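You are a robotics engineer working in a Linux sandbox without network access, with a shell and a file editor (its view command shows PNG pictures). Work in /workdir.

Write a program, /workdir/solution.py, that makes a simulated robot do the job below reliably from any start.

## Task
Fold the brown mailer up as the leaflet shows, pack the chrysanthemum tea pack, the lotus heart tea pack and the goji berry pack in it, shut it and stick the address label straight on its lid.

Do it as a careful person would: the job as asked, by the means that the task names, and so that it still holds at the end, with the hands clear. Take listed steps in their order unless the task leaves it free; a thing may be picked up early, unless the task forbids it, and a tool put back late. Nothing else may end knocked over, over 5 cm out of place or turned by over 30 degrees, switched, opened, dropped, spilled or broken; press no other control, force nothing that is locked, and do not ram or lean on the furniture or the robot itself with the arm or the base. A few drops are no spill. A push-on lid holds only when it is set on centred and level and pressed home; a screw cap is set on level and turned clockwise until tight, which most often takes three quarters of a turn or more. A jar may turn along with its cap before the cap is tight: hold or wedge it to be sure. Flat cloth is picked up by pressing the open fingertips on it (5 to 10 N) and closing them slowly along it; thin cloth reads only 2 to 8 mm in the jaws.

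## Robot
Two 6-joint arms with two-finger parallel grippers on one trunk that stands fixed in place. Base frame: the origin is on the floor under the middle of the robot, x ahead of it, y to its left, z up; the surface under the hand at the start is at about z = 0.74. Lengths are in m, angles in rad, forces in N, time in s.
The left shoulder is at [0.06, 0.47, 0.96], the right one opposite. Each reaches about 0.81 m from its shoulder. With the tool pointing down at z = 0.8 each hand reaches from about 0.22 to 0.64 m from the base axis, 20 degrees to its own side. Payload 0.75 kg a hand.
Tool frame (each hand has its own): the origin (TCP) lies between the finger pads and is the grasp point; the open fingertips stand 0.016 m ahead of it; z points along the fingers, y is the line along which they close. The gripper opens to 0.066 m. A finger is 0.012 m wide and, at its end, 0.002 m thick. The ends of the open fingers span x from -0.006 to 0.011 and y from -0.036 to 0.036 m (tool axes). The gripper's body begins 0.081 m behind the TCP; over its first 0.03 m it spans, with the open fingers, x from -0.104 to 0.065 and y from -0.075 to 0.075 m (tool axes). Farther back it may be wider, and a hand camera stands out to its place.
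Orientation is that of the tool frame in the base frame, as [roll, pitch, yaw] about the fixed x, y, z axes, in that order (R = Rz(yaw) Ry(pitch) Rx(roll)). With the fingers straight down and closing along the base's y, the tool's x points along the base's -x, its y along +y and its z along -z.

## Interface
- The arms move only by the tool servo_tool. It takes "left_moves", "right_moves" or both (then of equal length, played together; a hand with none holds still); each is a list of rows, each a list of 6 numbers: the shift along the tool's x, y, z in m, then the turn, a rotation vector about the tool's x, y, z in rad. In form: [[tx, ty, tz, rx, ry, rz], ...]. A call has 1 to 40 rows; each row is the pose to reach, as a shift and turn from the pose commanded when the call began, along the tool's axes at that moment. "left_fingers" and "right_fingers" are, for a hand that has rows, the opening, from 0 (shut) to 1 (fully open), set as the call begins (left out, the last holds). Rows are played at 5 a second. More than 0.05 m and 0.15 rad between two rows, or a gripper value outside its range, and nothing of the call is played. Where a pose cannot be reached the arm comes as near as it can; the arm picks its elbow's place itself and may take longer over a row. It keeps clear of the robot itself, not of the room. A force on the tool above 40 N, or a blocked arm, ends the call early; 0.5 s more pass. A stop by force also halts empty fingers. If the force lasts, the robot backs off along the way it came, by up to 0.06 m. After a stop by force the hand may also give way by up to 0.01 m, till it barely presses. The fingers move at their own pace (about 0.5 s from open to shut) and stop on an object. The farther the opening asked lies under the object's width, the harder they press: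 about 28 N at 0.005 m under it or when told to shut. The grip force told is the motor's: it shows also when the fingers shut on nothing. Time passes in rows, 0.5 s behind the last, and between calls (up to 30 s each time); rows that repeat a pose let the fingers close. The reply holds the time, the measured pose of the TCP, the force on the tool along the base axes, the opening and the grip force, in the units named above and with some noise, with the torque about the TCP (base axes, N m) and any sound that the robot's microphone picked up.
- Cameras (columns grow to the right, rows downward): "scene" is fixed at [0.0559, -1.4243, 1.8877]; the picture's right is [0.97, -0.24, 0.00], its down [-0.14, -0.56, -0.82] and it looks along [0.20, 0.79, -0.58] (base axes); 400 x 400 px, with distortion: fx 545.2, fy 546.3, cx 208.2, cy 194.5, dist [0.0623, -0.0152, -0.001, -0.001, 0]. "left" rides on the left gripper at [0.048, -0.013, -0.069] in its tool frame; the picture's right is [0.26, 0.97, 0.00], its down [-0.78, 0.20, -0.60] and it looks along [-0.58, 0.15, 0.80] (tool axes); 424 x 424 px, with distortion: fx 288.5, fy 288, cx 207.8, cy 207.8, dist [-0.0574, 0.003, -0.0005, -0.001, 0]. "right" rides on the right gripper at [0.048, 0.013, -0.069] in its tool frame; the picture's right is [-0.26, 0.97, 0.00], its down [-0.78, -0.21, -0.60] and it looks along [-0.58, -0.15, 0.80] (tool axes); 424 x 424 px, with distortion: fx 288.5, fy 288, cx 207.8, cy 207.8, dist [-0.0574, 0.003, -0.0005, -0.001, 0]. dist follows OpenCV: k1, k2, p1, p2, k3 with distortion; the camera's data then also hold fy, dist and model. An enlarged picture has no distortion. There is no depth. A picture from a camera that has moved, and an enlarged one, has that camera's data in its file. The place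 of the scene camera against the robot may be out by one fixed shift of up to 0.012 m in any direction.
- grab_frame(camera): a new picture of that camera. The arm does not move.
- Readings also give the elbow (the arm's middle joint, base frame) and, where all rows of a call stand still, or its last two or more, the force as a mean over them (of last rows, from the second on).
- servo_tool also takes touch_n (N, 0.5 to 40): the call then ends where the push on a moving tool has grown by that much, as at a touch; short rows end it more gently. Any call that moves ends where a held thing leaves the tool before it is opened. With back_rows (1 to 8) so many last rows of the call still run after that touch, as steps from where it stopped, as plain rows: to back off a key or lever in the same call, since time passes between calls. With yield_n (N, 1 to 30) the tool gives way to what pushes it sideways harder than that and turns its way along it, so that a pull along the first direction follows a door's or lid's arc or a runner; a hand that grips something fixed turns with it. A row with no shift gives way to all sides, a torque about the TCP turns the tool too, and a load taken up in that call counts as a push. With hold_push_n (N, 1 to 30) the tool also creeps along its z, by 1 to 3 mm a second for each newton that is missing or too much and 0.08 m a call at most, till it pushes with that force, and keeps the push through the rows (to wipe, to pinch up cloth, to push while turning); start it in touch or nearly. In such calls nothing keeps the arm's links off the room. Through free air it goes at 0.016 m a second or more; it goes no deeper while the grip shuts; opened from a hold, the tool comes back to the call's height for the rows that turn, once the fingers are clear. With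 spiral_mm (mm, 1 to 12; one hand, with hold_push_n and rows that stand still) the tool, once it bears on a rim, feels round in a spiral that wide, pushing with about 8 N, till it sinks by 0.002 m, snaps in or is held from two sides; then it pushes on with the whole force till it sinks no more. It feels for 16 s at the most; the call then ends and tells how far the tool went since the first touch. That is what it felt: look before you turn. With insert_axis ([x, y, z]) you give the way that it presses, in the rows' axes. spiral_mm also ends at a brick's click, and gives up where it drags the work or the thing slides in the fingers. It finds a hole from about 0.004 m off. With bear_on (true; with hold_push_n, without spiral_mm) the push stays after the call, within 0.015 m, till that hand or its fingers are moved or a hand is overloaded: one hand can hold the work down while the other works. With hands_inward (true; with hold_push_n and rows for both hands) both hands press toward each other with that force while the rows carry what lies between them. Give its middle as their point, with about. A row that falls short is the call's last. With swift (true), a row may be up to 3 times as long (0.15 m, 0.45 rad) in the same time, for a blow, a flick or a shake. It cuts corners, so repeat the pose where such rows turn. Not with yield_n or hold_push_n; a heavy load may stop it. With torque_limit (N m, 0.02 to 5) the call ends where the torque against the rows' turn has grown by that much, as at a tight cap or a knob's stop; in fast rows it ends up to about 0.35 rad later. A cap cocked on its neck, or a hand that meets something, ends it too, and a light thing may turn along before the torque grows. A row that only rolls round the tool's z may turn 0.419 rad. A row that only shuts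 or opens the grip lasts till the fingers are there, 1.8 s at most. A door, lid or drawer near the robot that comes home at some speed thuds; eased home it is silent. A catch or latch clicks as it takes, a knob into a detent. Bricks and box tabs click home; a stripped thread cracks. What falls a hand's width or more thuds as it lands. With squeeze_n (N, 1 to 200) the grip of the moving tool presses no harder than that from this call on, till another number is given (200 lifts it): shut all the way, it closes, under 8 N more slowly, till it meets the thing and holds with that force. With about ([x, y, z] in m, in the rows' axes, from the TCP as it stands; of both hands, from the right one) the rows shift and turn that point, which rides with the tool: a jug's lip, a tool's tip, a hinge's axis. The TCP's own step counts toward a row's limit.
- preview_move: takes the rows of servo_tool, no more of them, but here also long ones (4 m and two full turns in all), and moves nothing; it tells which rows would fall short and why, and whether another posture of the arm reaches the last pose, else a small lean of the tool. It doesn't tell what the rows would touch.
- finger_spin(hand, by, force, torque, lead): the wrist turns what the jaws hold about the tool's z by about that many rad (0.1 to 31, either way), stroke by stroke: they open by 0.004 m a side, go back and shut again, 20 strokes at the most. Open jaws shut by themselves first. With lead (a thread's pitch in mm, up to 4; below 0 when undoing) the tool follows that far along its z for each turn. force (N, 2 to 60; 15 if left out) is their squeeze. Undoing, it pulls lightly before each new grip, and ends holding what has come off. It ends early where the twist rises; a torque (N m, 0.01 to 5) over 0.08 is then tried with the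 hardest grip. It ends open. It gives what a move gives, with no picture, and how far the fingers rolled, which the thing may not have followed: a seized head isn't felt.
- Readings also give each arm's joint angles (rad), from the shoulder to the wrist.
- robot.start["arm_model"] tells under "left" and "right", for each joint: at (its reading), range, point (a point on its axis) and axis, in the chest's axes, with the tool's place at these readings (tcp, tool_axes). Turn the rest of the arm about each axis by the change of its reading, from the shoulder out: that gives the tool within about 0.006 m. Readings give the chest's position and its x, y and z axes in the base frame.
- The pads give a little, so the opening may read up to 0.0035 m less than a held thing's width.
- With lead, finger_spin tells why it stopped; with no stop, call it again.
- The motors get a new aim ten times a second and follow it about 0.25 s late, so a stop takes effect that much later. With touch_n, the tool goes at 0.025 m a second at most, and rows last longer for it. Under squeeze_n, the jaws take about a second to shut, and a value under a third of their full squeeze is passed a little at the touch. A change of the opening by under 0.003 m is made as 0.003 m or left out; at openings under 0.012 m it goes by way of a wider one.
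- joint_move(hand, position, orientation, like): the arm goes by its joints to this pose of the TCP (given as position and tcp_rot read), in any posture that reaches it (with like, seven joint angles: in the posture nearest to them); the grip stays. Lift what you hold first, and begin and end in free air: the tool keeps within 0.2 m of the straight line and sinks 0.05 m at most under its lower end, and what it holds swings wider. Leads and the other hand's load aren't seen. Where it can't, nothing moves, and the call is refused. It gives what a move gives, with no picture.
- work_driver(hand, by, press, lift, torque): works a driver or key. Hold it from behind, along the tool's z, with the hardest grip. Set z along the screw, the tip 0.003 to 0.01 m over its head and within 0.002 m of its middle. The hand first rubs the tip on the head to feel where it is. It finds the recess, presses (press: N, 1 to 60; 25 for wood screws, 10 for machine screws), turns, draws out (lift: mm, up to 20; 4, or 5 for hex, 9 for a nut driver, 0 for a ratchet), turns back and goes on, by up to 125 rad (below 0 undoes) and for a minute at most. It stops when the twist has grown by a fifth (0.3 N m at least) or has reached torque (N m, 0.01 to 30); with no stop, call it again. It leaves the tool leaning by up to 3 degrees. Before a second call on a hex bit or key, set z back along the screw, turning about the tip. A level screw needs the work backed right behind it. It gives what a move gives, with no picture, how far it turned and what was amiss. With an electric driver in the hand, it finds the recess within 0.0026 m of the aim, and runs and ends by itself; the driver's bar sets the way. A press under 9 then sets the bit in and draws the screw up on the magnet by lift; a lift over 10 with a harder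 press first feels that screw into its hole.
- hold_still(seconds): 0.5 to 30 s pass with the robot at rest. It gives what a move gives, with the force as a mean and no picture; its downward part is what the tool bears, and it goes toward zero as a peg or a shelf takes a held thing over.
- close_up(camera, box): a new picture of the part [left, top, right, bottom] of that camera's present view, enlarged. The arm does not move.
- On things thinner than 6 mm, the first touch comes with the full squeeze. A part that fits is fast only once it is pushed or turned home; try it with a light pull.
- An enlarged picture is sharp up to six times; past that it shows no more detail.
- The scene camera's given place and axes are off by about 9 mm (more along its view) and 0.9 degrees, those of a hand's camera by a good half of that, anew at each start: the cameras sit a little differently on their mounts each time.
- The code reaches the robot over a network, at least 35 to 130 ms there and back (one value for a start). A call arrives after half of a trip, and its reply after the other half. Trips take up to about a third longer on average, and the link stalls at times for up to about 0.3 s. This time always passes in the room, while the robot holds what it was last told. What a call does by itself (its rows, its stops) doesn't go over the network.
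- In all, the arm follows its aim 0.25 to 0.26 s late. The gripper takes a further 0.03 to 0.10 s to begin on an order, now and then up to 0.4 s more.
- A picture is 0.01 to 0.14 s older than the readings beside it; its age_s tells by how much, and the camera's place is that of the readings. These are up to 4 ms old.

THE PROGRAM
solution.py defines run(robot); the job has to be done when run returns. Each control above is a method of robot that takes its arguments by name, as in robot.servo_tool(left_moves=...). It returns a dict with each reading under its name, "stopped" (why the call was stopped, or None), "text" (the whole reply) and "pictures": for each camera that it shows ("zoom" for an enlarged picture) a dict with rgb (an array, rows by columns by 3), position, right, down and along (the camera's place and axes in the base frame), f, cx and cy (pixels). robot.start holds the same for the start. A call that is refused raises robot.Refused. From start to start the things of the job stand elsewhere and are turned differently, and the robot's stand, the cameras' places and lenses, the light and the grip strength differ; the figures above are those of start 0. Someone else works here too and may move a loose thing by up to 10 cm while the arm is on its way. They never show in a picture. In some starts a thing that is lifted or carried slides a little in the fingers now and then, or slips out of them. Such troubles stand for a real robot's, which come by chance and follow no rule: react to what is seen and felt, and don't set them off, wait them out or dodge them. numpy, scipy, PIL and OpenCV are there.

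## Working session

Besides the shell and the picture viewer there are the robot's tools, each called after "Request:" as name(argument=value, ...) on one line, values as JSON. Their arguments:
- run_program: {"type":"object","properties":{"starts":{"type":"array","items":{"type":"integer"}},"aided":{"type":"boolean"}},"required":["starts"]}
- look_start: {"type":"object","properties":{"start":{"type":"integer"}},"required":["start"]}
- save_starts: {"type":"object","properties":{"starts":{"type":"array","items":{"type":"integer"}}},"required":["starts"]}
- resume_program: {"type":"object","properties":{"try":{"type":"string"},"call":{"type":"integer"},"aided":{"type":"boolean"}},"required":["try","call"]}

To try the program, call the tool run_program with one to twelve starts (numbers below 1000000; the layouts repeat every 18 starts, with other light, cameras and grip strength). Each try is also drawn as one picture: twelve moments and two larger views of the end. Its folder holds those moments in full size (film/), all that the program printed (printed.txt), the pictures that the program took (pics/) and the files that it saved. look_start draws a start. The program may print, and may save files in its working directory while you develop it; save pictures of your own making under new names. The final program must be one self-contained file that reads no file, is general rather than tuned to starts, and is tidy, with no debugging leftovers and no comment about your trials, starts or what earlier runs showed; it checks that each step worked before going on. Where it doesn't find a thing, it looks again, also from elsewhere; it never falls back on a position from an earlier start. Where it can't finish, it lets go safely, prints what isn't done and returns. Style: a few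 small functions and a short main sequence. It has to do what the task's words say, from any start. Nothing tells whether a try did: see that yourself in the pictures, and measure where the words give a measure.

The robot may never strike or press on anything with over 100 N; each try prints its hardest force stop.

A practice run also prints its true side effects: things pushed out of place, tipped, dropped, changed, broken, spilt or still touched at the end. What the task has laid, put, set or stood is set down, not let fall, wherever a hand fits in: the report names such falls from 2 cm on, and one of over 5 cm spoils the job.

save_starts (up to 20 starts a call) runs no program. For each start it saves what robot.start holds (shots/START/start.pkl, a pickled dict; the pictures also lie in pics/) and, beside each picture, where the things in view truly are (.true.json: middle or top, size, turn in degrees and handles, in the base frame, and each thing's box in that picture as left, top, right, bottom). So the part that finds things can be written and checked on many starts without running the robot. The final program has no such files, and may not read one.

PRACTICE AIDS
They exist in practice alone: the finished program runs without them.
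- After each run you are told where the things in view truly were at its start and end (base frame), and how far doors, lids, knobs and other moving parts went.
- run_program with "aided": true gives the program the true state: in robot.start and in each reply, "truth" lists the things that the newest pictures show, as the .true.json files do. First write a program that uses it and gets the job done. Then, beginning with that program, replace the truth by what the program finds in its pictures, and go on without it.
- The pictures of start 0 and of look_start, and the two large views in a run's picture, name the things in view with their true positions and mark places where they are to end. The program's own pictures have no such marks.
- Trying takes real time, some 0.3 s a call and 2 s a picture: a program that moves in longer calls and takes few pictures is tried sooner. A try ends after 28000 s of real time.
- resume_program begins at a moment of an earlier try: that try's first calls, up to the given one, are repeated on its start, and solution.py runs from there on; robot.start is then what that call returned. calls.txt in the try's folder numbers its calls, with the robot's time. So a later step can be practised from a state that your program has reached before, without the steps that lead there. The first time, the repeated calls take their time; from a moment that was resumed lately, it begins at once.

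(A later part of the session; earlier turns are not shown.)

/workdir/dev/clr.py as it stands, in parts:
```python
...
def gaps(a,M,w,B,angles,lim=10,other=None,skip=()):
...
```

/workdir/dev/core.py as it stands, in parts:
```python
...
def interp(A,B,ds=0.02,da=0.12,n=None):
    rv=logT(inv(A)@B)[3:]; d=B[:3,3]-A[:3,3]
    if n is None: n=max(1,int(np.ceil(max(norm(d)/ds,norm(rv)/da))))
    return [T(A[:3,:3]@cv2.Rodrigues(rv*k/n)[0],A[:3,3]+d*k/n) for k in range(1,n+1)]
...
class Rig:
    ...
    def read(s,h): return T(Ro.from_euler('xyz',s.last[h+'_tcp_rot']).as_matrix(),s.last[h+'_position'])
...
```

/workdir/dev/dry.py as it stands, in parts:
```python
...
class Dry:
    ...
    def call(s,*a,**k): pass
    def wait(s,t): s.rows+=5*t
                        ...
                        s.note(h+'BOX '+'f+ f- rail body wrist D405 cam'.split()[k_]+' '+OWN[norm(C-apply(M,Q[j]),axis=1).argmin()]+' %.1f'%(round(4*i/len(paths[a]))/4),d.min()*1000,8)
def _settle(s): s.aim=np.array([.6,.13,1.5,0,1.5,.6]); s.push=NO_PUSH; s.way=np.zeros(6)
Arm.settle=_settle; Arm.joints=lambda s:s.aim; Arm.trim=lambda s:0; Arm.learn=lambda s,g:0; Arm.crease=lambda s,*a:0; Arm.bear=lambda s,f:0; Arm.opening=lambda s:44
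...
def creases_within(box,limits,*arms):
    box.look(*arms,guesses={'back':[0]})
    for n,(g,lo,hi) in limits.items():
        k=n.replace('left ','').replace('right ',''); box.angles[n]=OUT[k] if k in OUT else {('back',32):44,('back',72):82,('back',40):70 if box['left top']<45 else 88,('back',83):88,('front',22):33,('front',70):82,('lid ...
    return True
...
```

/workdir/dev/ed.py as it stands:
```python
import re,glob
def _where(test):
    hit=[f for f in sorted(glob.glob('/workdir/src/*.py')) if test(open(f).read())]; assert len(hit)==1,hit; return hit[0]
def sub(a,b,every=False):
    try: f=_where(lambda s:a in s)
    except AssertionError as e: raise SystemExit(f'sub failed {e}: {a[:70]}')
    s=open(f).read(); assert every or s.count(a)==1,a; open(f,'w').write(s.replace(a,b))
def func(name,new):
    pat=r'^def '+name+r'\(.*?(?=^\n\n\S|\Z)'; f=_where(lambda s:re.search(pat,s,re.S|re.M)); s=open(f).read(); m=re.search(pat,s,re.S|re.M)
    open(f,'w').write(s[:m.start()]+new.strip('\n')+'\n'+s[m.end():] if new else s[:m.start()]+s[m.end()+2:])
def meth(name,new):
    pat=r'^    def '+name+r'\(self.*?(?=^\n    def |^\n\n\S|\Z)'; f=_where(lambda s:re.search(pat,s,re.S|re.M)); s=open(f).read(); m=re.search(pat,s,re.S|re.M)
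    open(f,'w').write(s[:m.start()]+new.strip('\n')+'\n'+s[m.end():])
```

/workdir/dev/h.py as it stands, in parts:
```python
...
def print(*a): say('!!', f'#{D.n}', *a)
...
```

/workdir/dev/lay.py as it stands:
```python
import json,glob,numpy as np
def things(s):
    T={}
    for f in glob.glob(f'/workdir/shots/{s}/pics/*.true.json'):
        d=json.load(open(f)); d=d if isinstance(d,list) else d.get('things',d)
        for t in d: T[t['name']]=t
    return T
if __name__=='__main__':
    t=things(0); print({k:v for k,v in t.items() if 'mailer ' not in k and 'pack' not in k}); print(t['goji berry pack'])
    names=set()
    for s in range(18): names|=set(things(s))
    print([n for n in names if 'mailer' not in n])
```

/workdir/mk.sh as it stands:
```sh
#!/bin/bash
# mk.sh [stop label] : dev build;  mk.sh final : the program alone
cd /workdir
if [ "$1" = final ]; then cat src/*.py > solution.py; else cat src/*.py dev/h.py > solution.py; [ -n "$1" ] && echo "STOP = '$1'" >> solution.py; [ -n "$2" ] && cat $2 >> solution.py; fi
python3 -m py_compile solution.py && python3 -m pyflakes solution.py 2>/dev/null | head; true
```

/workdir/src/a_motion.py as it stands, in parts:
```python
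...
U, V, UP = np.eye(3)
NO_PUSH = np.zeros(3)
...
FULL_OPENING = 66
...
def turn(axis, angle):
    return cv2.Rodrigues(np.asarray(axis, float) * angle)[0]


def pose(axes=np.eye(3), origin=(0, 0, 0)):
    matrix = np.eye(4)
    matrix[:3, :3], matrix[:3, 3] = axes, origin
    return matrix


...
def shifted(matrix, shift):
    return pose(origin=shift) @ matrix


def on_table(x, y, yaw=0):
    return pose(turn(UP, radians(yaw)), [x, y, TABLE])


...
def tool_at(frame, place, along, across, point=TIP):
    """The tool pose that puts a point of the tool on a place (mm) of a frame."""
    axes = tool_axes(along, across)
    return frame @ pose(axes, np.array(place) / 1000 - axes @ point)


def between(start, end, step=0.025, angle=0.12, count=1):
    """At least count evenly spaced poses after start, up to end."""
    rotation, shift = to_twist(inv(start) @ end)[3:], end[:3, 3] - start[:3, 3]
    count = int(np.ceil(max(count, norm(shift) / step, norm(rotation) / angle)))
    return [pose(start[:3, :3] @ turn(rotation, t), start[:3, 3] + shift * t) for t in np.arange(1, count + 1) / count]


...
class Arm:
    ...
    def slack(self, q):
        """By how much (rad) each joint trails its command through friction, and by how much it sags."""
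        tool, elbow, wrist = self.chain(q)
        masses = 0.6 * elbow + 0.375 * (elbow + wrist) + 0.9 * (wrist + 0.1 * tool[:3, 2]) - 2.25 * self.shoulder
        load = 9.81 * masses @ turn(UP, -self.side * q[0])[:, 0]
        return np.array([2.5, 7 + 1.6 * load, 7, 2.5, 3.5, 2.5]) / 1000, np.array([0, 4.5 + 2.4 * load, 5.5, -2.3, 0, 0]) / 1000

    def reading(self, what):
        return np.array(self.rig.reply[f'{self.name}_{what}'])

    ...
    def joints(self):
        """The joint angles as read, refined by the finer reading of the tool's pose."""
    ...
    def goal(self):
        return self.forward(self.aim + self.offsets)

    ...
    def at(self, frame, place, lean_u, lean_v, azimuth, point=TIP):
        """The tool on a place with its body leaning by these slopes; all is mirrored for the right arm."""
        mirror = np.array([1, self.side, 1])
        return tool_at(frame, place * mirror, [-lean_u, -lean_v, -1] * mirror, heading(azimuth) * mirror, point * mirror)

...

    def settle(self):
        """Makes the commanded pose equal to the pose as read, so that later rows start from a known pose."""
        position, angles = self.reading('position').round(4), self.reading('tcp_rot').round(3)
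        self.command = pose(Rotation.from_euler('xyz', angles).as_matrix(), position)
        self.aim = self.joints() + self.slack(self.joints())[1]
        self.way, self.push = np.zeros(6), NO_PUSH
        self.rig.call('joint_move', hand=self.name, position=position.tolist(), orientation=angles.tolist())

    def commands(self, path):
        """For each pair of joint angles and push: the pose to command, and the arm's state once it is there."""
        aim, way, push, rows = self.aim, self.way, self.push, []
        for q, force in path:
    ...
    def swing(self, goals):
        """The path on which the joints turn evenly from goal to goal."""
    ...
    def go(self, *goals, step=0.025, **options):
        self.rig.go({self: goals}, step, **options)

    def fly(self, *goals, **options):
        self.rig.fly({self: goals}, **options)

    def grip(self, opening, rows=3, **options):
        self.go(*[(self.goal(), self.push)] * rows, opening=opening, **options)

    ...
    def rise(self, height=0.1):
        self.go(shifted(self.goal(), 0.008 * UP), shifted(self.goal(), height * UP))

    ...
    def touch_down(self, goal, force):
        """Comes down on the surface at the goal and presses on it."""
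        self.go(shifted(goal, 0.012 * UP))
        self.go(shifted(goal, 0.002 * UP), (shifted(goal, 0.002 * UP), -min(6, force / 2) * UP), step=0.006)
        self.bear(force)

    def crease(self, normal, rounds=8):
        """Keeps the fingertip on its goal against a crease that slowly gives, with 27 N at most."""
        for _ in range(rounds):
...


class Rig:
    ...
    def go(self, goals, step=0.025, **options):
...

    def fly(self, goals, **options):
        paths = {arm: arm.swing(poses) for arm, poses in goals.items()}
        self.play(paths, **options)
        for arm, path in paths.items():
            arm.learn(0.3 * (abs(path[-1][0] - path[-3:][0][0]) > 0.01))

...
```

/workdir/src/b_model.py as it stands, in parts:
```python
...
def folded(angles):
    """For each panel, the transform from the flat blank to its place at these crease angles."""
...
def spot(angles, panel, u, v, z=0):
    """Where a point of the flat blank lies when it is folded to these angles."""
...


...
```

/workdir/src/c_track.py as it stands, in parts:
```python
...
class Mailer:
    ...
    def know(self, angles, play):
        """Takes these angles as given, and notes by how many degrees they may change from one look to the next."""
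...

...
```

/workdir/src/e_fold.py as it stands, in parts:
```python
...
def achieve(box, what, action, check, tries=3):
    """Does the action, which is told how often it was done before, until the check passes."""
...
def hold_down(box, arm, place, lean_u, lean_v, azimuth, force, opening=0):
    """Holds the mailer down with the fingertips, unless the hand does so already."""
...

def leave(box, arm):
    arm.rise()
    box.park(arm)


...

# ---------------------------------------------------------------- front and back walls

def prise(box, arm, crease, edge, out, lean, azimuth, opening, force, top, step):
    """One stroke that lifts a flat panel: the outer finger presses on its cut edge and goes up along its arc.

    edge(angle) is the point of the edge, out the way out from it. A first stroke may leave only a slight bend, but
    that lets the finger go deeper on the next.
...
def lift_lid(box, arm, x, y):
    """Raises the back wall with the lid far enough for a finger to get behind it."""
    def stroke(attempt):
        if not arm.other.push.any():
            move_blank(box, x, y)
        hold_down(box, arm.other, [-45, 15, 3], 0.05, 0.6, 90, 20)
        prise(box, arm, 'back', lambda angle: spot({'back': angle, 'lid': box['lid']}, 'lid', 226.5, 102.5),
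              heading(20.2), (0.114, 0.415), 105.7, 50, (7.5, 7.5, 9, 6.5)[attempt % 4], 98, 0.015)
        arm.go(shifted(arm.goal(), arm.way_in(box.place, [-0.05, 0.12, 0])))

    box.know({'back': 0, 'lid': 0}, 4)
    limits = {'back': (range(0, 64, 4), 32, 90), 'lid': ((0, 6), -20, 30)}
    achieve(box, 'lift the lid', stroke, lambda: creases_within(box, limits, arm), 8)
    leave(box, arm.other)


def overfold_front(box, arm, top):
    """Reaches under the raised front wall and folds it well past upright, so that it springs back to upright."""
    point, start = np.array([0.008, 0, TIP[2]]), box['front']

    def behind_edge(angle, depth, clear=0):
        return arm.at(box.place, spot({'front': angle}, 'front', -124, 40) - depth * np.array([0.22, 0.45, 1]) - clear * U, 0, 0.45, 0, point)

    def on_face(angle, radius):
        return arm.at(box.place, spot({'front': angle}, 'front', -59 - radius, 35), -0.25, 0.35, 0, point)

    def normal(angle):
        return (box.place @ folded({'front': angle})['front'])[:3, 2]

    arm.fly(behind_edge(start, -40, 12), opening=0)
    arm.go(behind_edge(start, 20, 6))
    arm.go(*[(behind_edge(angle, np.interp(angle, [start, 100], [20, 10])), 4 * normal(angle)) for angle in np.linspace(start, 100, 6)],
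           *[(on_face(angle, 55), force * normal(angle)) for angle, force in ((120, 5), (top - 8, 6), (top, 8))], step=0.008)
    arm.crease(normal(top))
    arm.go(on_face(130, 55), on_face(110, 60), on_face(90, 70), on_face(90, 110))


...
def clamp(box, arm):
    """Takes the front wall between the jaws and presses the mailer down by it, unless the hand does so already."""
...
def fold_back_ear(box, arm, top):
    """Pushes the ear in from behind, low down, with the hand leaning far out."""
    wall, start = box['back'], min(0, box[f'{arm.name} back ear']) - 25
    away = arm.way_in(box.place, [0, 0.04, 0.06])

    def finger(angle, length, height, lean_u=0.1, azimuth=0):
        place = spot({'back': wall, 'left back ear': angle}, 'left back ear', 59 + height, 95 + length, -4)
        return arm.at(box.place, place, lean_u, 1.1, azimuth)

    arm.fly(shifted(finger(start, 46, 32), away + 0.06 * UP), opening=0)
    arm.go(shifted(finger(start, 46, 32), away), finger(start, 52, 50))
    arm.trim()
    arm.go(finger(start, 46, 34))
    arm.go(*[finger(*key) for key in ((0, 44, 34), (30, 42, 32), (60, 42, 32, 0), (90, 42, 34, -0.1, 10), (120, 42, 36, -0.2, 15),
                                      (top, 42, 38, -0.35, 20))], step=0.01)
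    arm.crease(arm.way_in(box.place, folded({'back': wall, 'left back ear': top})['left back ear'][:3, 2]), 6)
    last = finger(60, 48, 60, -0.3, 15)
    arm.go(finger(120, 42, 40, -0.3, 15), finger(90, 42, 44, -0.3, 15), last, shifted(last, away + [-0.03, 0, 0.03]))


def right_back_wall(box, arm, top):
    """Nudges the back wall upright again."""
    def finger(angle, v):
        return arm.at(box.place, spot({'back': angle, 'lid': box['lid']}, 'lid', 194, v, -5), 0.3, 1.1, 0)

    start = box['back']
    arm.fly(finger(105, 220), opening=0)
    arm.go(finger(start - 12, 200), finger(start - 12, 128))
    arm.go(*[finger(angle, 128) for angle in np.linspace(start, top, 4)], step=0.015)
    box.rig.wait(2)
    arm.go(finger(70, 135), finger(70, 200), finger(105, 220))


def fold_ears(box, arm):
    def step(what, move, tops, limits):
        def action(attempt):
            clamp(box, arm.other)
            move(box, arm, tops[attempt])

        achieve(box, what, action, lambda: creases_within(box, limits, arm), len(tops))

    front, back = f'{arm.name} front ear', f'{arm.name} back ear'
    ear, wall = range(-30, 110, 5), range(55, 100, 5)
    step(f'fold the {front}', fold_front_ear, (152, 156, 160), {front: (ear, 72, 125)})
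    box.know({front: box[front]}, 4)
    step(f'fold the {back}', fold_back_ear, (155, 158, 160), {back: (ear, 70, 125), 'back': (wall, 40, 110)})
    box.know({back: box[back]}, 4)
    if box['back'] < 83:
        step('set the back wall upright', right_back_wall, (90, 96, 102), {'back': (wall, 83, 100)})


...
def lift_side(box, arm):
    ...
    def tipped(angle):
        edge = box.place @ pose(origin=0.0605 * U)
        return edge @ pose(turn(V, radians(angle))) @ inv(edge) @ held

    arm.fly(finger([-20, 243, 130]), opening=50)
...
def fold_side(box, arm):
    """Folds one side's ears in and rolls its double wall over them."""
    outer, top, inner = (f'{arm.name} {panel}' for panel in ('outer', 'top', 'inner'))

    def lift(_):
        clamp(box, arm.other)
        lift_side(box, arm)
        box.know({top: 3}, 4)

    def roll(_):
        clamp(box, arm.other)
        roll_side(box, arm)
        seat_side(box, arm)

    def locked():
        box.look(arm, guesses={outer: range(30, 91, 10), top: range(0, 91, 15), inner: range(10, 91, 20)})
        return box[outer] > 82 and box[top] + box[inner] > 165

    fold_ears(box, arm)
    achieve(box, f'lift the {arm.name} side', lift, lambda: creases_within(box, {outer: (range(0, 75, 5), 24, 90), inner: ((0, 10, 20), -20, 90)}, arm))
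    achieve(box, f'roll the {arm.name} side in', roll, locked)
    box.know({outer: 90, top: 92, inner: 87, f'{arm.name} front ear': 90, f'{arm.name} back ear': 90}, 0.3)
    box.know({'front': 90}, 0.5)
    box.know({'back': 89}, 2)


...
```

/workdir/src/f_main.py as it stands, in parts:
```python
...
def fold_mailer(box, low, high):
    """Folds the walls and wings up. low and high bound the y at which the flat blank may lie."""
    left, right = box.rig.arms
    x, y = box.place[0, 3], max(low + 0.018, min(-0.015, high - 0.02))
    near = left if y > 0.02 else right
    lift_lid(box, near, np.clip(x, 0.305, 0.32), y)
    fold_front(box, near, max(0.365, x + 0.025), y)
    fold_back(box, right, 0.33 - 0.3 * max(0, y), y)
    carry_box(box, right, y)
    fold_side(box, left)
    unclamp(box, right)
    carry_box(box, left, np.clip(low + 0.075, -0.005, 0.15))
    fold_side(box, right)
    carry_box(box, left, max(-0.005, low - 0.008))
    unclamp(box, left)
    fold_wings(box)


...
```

```bash
cd /workdir/dev; cat > t.py <<'E'
exec(open('/workdir/dev/clr.py').read())
B=on_table(.33,-.015)
for wall in (86,):
  for key in ((-25,52,50,.05,1.45),(-25,47,34,.05,1.45),(0, 46, 34,0,1.45), (15,45,33,-.02,1.45),(30, 44, 32,-.05,1.4),(45,43,32,-.07,1.3), (60, 42, 32, -.1,1.2), (90, 42, 34, -0.15,1.1, 10), (120, 42, 36, -0.25,1.1, 15),(155, 42, 38, -0.42,1.1, 20),(165, 42, 38, -0.45,1.1, 20)):
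    def finger(angle, length, height, lean_u=0.1, lv=1.1,azimuth=0):
        return L.at(B, spot({'back': wall, 'left back ear': angle}, 'left back ear', 59 + height, 95 + length, -4), lean_u, lv, azimuth)
    print(key,gaps(L,finger(*key),0,B,{'back':wall,'front':90,'left front ear':90,'left back ear':key[0]},25,(R,R.at(B,[-59,40,35],0,.45,-90),2),skip=('left back ear','left top','left outer')))
print()
def tilted(B,t): e=B@pose(origin=[.059,0,0]); return e@pose(turn(V,radians(t)))@inv(e)@B
for x,y,a in ((.305,-.015,R),(.32,-.06,R),(.32,.117,L),(.32,.117,R),(.32,.08,R)):
    B=on_table(x,y); o=a.other; print(x,y,a.name)
    tipper=lambda an:o.at(B,spot({'back':an},'back',139,35,3),0,.45,-90)
    for t in (0,20,40): print(' tip',t,gaps(o,tipper(42-t),0,tilted(B,t),{'back':42},12,skip=()))
    for t,ab,r in ((40,62,85),(40,62,25),(0,62,25),(0,105,25),(0,70,25)):
        P=tilted(B,t); M=a.at(P,spot({'front':ab-t},'front',-59-r,25,1.5),-1/np.tan(radians(ab-t)),.12,-90)
        print(' take',t,ab,r,gaps(a,M,66 if r>30 else 2,P,{'back':42,'front':0 if r>30 else ab-t},15,(o,tipper(2),0) if t else (o,o.at(B,[30,20,3],0,.55,-90),0) if ab==70 else None))
E
python3 t.py
```

```text
(-25, 52, 50, 0.05, 1.45) 
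(-25, 47, 34, 0.05, 1.45) rail-LW:22
(0, 46, 34, 0, 1.45) 
(15, 45, 33, -0.02, 1.45) 
(30, 44, 32, -0.05, 1.4) rail-LW:21
(45, 43, 32, -0.07, 1.3) rail-LW:15
(60, 42, 32, -0.1, 1.2) rail-LW:22
(90, 42, 34, -0.15, 1.1, 10) f+-LFE:15 rail-LW:23
(120, 42, 36, -0.25, 1.1, 15) f+-base:25 rail-lid:21 f--LFE:7 cam-LW:18
(155, 42, 38, -0.42, 1.1, 20) f+-back:13 rail-lid:13 rail-tuck:24 f--LFE:6 cam-LW:6
(165, 42, 38, -0.45, 1.1, 20) D405-front:25 f+-back:8 f+-lid:10 rail-tuck:22 f--LFE:8 cam-LW:3

0.305 -0.015 right
 tip 0 f--back:10 f--lid:-2 rail-tuck:8 f--LW:11
 tip 20 f+-back:11 f--lid:-2
 tip 40 f+-back:9 f--lid:-1
 take 40 62 85 q[ 1.4  0.3  1.7 -0.6  1.  -3. ]
 take 40 62 25 f--front:-1 q[ 1.3  0.5  1.7 -0.6  0.9 -3. ]
 take 0 62 25 f--front:-1 plat:-35
 take 0 105 25 f+-front:-1
 take 0 70 25 f--front:-1 plat:-19 q[ 1.3  0.6  1.8 -0.5  0.6 -3. ]
0.32 -0.06 right
 tip 0 f--back:10 f--lid:-2 rail-tuck:8 f--LW:11
 tip 20 f+-back:11 f--lid:-2
 tip 40 f+-back:9 f--lid:-1
 take 40 62 85 q[ 1.3  0.2  1.9 -0.6  0.9 -3.1]
 take 40 62 25 f+-front:-1 q[ 1.3  0.4  1.9 -0.7  0.8 -3. ]
 take 0 62 25 f+-front:-1 plat:-33
 take 0 105 25 f+-front:-1
 take 0 70 25 f--front:-1 plat:-19 q[ 1.2  0.5  2.  -0.6  0.5 -3. ]
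0.32 0.117 left
 tip 0 f+-back:10 f+-lid:-2 rail-tuck:8 f+-RW:11 reach:7 q[0.9 1.1 0.5 0.3 1.1 2.4]
 tip 20 f--back:11 f+-lid:-2 reach:-2 q[0.9 1.3 0.3 0.3 1.2 2.4]
 tip 40 f--back:9 f+-lid:-1 OUT
 take 40 62 85 q[ 1.3  0.1  2.1 -0.6  0.9 -3. ]
 take 40 62 25 f--front:-1 q[ 1.2  0.2  2.1 -0.7  0.7 -3. ]
 take 0 62 25 f--front:-1 plat:-33
 take 0 105 25 f+-front:-1
 take 0 70 25 f+-front:-1 plat:-19
0.32 0.117 right
 tip 0 f--back:10 f--lid:-2 rail-tuck:8 f--LW:11
 tip 20 f+-back:11 f--lid:-2
 tip 40 f+-back:9 f--lid:-1
 take 40 62 85 q[ 1.4  0.8  0.9 -0.5  1.3  3.1]
 take 40 62 25 f+-front:-1 q[ 1.4  0.9  0.9 -0.5  1.2  3.1]
 take 0 62 25 f+-front:-1 plat:-33 q[ 1.4  0.9  1.1 -0.6  1.  -3. ]
 take 0 105 25 f--front:-1 reach:9 q[1.1 1.2 0.6 0.3 1.4 2.7]
 take 0 70 25 f--front:-1 plat:-19 q[ 1.4  0.9  1.1 -0.4  1.   3.1]
0.32 0.08 right
 tip 0 f--back:10 f--lid:-2 rail-tuck:8 f--LW:11
 tip 20 f+-back:11 f--lid:-2
 tip 40 f+-back:9 f--lid:-1
 take 40 62 85 q[ 1.4  0.7  1.2 -0.5  1.2  3.1]
 take 40 62 25 f+-front:-1 q[ 1.3  0.7  1.2 -0.5  1.1  3.1]
 take 0 62 25 f--front:-1 plat:-33 q[ 1.4  0.8  1.4 -0.6  0.9 -3. ]
 take 0 105 25 f+-front:-1
 take 0 70 25 f+-front:-1 plat:-19 q[ 1.3  0.8  1.3 -0.4  0.9  3.1]
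```

```bash
cd /workdir/dev; python3 - <<'E'
from ed import *
func('fold_front','''
def lift_front(box, arm, goal):
    """One hand tips the blank by its raised lid. The other takes the front wall, bends it up and sets the blank at the goal."""
    tipper, start, tilt = arm.other, box.place, box['back'] - 2

    def on_lid(angle, z=3):
        return tipper.at(start, spot({'back': angle}, 'back', 139, 35, z), -0.15, 0.45, -90)

    def jaws(place, tilt, slope, radius):
        on_wall = spot({'front': slope - tilt}, 'front', -59 - radius, 25, 1.5) + [0, 0, 3]
        return arm.at(tipped_back(place, tilt), on_wall, -np.tan(radians(90 - slope + tilt)), 0.25 / np.sin(radians(slope - tilt)), 90)

    slope = max(62, tilt + box['front'] + 10)
    tipper.fly(shifted(on_lid(tilt), 0.07 * UP), opening=0)
    tipper.go(on_lid(tilt, 15), *[on_lid(angle) for angle in np.linspace(tilt, 3, 4)], step=0.012)
    arm.fly(jaws(start, tilt, slope, 100), opening=FULL_OPENING)
    arm.go(jaws(start, tilt, slope, 25))
    arm.grip(0, 4, squeeze_n=200)
    tipper.go(shifted(on_lid(3), 0.02 * UP), tipper.at(start, [70, 110, 130], -0.15, 0.45, -90))
    arm.go(*[jaws(place, *key, 25) for place, key in zip(between(start, goal, 1, 4, 5), np.linspace([tilt, slope], [0, 100], 6)[1:])], step=0.012)
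    box.place = goal
    box.rig.wait(2)
    arm.go(jaws(goal, 0, 85, 25))
    tipper.touch_down(tipper.at(goal, *FRONT_HOLD), 27)
    arm.grip(FULL_OPENING)
    arm.rise(0.07)


def fold_front(box, arm, x, y):
    def lift(_):
        if arm.other.push.any():
            leave(box, arm.other)
        lift_front(box, arm, on_table(x, y))

    def overfold(attempt):
        hold_down(box, arm.other, *FRONT_HOLD, 27)
        overfold_front(box, arm, 145 + 3 * attempt)
        box.know({'front': 82, 'left front ear': -12, 'right front ear': -12}, 6)

    achieve(box, 'lift the front wall', lift, lambda: creases_within(box, {'front': (range(0, 74, 4), 30, 95)}, arm))
    achieve(box, 'fold the front wall', overfold, lambda: creases_within(box, {'front': (range(24, 104, 4), 70, 110)}, arm))
    leave(box, arm.other)
''')
sub('''        on_wall = spot({'front': slope - tilt}, 'front', -59 - radius, 25, 1.5) + [0, 0, 3]
        return arm.at(tipped_back(place, tilt), on_wall, -np.tan(radians(90 - slope + tilt)), 0.25 / np.sin(radians(slope - tilt)), 90)
''','''        wall = tipped_back(place, tilt) @ folded({'front': slope - tilt})['front']
        return shifted(tool_at(wall, [-59 - radius, 25 * arm.side, 1.5], [1, -0.25 * arm.side, 0], arm.side * V), 0.003 * UP)
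''')
sub('''def leave(box, arm):''','''def tipped_back(place, angle):
    """The mailer's frame when it is tipped up about its back crease."""
    return place @ pose(origin=0.06 * U) @ pose(turn(V, radians(angle))) @ pose(origin=-0.06 * U)


def leave(box, arm):''')
sub('''        edge = box.place @ pose(origin=0.0605 * U)
        return edge @ pose(turn(V, radians(angle))) @ inv(edge) @ held
''','''        return tipped_back(box.place, angle) @ inv(box.place) @ held
''')
sub('''front and back walls

''','''front and back walls

FRONT_HOLD = ([30, 20, 3], 0, 0.55, -90)


''')
sub("fold_front(box, near, max(0.365, x + 0.025), y)","fold_front(box, right, 0.338, y)")
sub("limits = {'back': (range(0, 64, 4), 32, 90)","limits = {'back': (range(0, 64, 4), 36, 90)")
# back ear
sub('''    def finger(angle, length, height, lean_u=0.1, azimuth=0):
        place = spot({'back': wall, 'left back ear': angle}, 'left back ear', 59 + height, 95 + length, -4)
        return arm.at(box.place, place, lean_u, 1.1, azimuth)
''','''    def finger(angle, length, height):
        place = spot({'back': wall, 'left back ear': angle}, 'left back ear', 59 + height, 95 + length, -4)
        return arm.at(box.place, place, np.interp(angle, [-25, 30, 90, 155], [0.05, -0.05, -0.15, -0.45]),
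                      np.interp(angle, [30, 90], [1.45, 1.1]), np.interp(angle, [60, 155], [0, 20]))
''')
sub('''    arm.go(finger(start, 46, 34))
    arm.go(*[finger(*key) for key in ((0, 44, 34), (30, 42, 32), (60, 42, 32, 0), (90, 42, 34, -0.1, 10), (120, 42, 36, -0.2, 15),
                                      (top, 42, 38, -0.35, 20))], step=0.01)
''','''    arm.go(finger(start, 47, 34))
    arm.go(*[finger(*key) for key in ((0, 46, 34), (30, 44, 32), (60, 42, 32), (90, 42, 34), (120, 42, 36), (top, 42, 38))], step=0.01)
''')
sub('''    last = finger(60, 48, 60, -0.3, 15)
    arm.go(finger(120, 42, 40, -0.3, 15), finger(90, 42, 44, -0.3, 15), last, shifted(last, away + [-0.03, 0, 0.03]))
''','''    last = finger(70, 48, 60)
    arm.go(finger(120, 42, 40), finger(90, 42, 44), last, shifted(last, away + [-0.04, 0, 0.03]))
''')
sub("(155, 158, 160), {back: (ear, 70, 125)","(158, 163, 168), {back: (ear, 68, 125)")
sub('''    if box['back'] < 83:
        step('set the back wall upright', right_back_wall, (90, 96, 102), {'back': (wall, 83, 100)})
''','')
func('right_back_wall','''
def right_back_wall(box, arm, top):
    """Nudges the back wall upright from behind the lid."""
    def finger(angle, v=45):
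        return arm.at(box.place, spot({'back': angle, 'lid': box['lid']}, 'lid', 219, v, -3), 0.3 + max(0, 90 - angle) / 45, 0.75, -90)

    start = box['back'] - 9
    arm.fly(finger(90, 200), opening=0)
    arm.go(finger(start, 180), finger(start))
    arm.go(*[finger(angle) for angle in np.linspace(start, top, 4)], step=0.015)
    box.rig.wait(2)
    arm.go(finger(78), finger(78, 180), finger(90, 200))
''')
sub('''    achieve(box, f'roll the {arm.name} side in', roll, locked)''','''    if box['back'] < 86:
        achieve(box, 'set the back wall upright', nudge, lambda: creases_within(box, {'back': (range(55, 100, 5), 86, 100)}, arm))
    achieve(box, f'roll the {arm.name} side in', roll, locked)''')
sub('''    def roll(_):''','''    def nudge(attempt):
        clamp(box, arm.other)
        right_back_wall(box, arm, 95 + 4 * attempt)

    def roll(_):''')
sub("inner: ((0, 10, 20), -20, 90)}, arm))","'back': (range(55, 100, 5), 40, 110)}, arm))")
sub("box.know({top: 3}, 4)","box.know({top: 3, inner: 3}, 5)")
meth('settle','''
    def settle(self):
        """Makes the commanded pose equal to the pose as read, so that later rows start from a known pose."""
        position, angles = self.reading('position').round(4), self.reading('tcp_rot').round(3)
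        self.command = pose(Rotation.from_euler('xyz', angles).as_matrix(), position)
        self.aim = self.joints() + self.slack(self.joints())[1]
        self.way, self.push, self.settled = np.zeros(6), NO_PUSH, False
        with contextlib.suppress(Trouble):
            self.rig.call('joint_move', hand=self.name, position=position.tolist(), orientation=angles.tolist())
            self.settled = True
''')
sub('''        paths = {arm: arm.swing(poses) for arm, poses in goals.items()}
''','''        for arm in goals:
            if not arm.settled:
                arm.settle()
        paths = {arm: arm.swing(poses) for arm, poses in goals.items()}
''')
s=open('dry.py').read().replace("s.push=NO_PUSH;","s.push=NO_PUSH; s.settled=True;").replace("('back',32):44","('back',36):42").replace("('back',83):88,('front',22):33","('back',86):88,('front',30):55"); open('dry.py','w').write(s)
E
cat > t.py <<'E'
exec(open('/workdir/dev/clr.py').read())
B=on_table(.33,-.015)
for wall in (60,72,84):
  def finger(angle, v=45): return L.at(B, spot({'back': angle}, 'lid', 219, v, -3), 0.3 + max(0, 90 - angle) / 45, 0.75, -90)
  for an,v,w in ((90,200,wall),(wall-9,180,wall),(wall-9,45,wall),(wall,45,wall),(95,45,95),(78,45,90),(78,180,90)):
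    print(wall,an,v,gaps(L,finger(an,v),0,B,{'back':w,'front':90,'left front ear':90,'left back ear':75,'left outer':46},12))
E
python3 t.py;  python3 dry.py 3 9 11 17 6
```

```text
60 90 200 
60 51 180 OUT
60 51 45 OUT
60 60 45 f+-lid:-5 f+-tuck:-14 OUT
60 95 45 f+-lid:-4 f+-tuck:-7 f+-LW:10
60 78 45 
60 78 180 
72 90 200 
72 63 180 
72 63 45 OUT
72 72 45 f+-lid:-5 f+-tuck:-10 reach:13
72 95 45 f+-lid:-4 f+-tuck:-7 f+-LW:10
72 78 45 
72 78 180 
84 90 200 
84 75 180 
84 75 45 
84 84 45 f+-lid:-5 f+-tuck:-10 f+-LW:10
84 95 45 f+-lid:-4 f+-tuck:-7 f+-LW:10
84 78 45 
84 78 180 
3:[-75,-25]-0 9:[99,138]91 11:[-168,-43]-5 17:[-76,142]-1 6:[64,148]56 rows 2763.5
lift_front hands ALL 13..13
set the back wall upright out of the left arm's reach 3:-99 11:-99 17:-99
park<ach l.BOX f- tuck 0.0 ALL 6..6
park<ach r.BOX f+ right wing 0.0 ALL -1..0
park<ach r.BOX f+ right wing 0.2 ALL 6..6
take_label r.feeder ALL 4..4
overfold_back r.reach 9:1
overfold_back r.joint1+ 9:-7
fold_front_ear r.platform 9:3
fold_back_ear r.feeder 9:0
fold_wing r.label 9:8 6:8
hold_down<fold r.feeder 6:-2 9:3
close r.feeder 9:6 6:6
prise r.reach 17:11
hold_down<fold r.label 6:3
close r.label 6:7
lay_label r.label 6:0
lay_label r.feeder 6:8
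```

```bash
cd /workdir/dev; python3 - <<'E'
from ed import *
func('right_back_wall','''
def right_back_wall(box, arm, top):
    """Takes the tuck flap by its side edge and sets the back wall upright by it."""
    def jaws(angle, v=62):
        flap = box.place @ folded({**box.angles, 'back': angle})['tuck']
        return tool_at(flap, [275, arm.side * v, 1.5], [-0.3, -arm.side, 0], -U)

    arm.fly(jaws(box['back'], 170), opening=FULL_OPENING)
    arm.go(jaws(box['back']))
    arm.grip(8, 2)
    arm.go(*[jaws(angle) for angle in np.linspace(box['back'], top, 4)[1:]], step=0.015)
    box.rig.wait(2)
    arm.go(jaws(90), jaws(88), jaws(88, 170), opening=FULL_OPENING)
''')
sub("right_back_wall(box, arm, 95 + 4 * attempt)","right_back_wall(box, arm, 94 + 3 * attempt)")
sub("tipper.at(start, [70, 110, 130], -0.15, 0.45, -90))","tipper.at(start, [85, 120, 130], 0, 0.5, -90))")
E
python3 dry.py 3 9 11 | grep -v "label\|feeder"; cd ..; ./mk.sh
```

```text
3:[-75,-25]-0 9:[99,138]91 11:[-168,-43]-5 rows 2782.5
lift_front hands 3:14 9:14 11:14
park<ach l.BOX f- tuck 0.0 3:6 9:6 11:6
park<ach r.BOX f+ right wing 0.0 9:-1 3:0 11:0
park<ach r.BOX f+ right wing 0.2 3:6 9:6 11:6
overfold_back r.reach 9:1
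overfold_back r.joint1+ 9:-7
fold_front_ear r.platform 9:3
```

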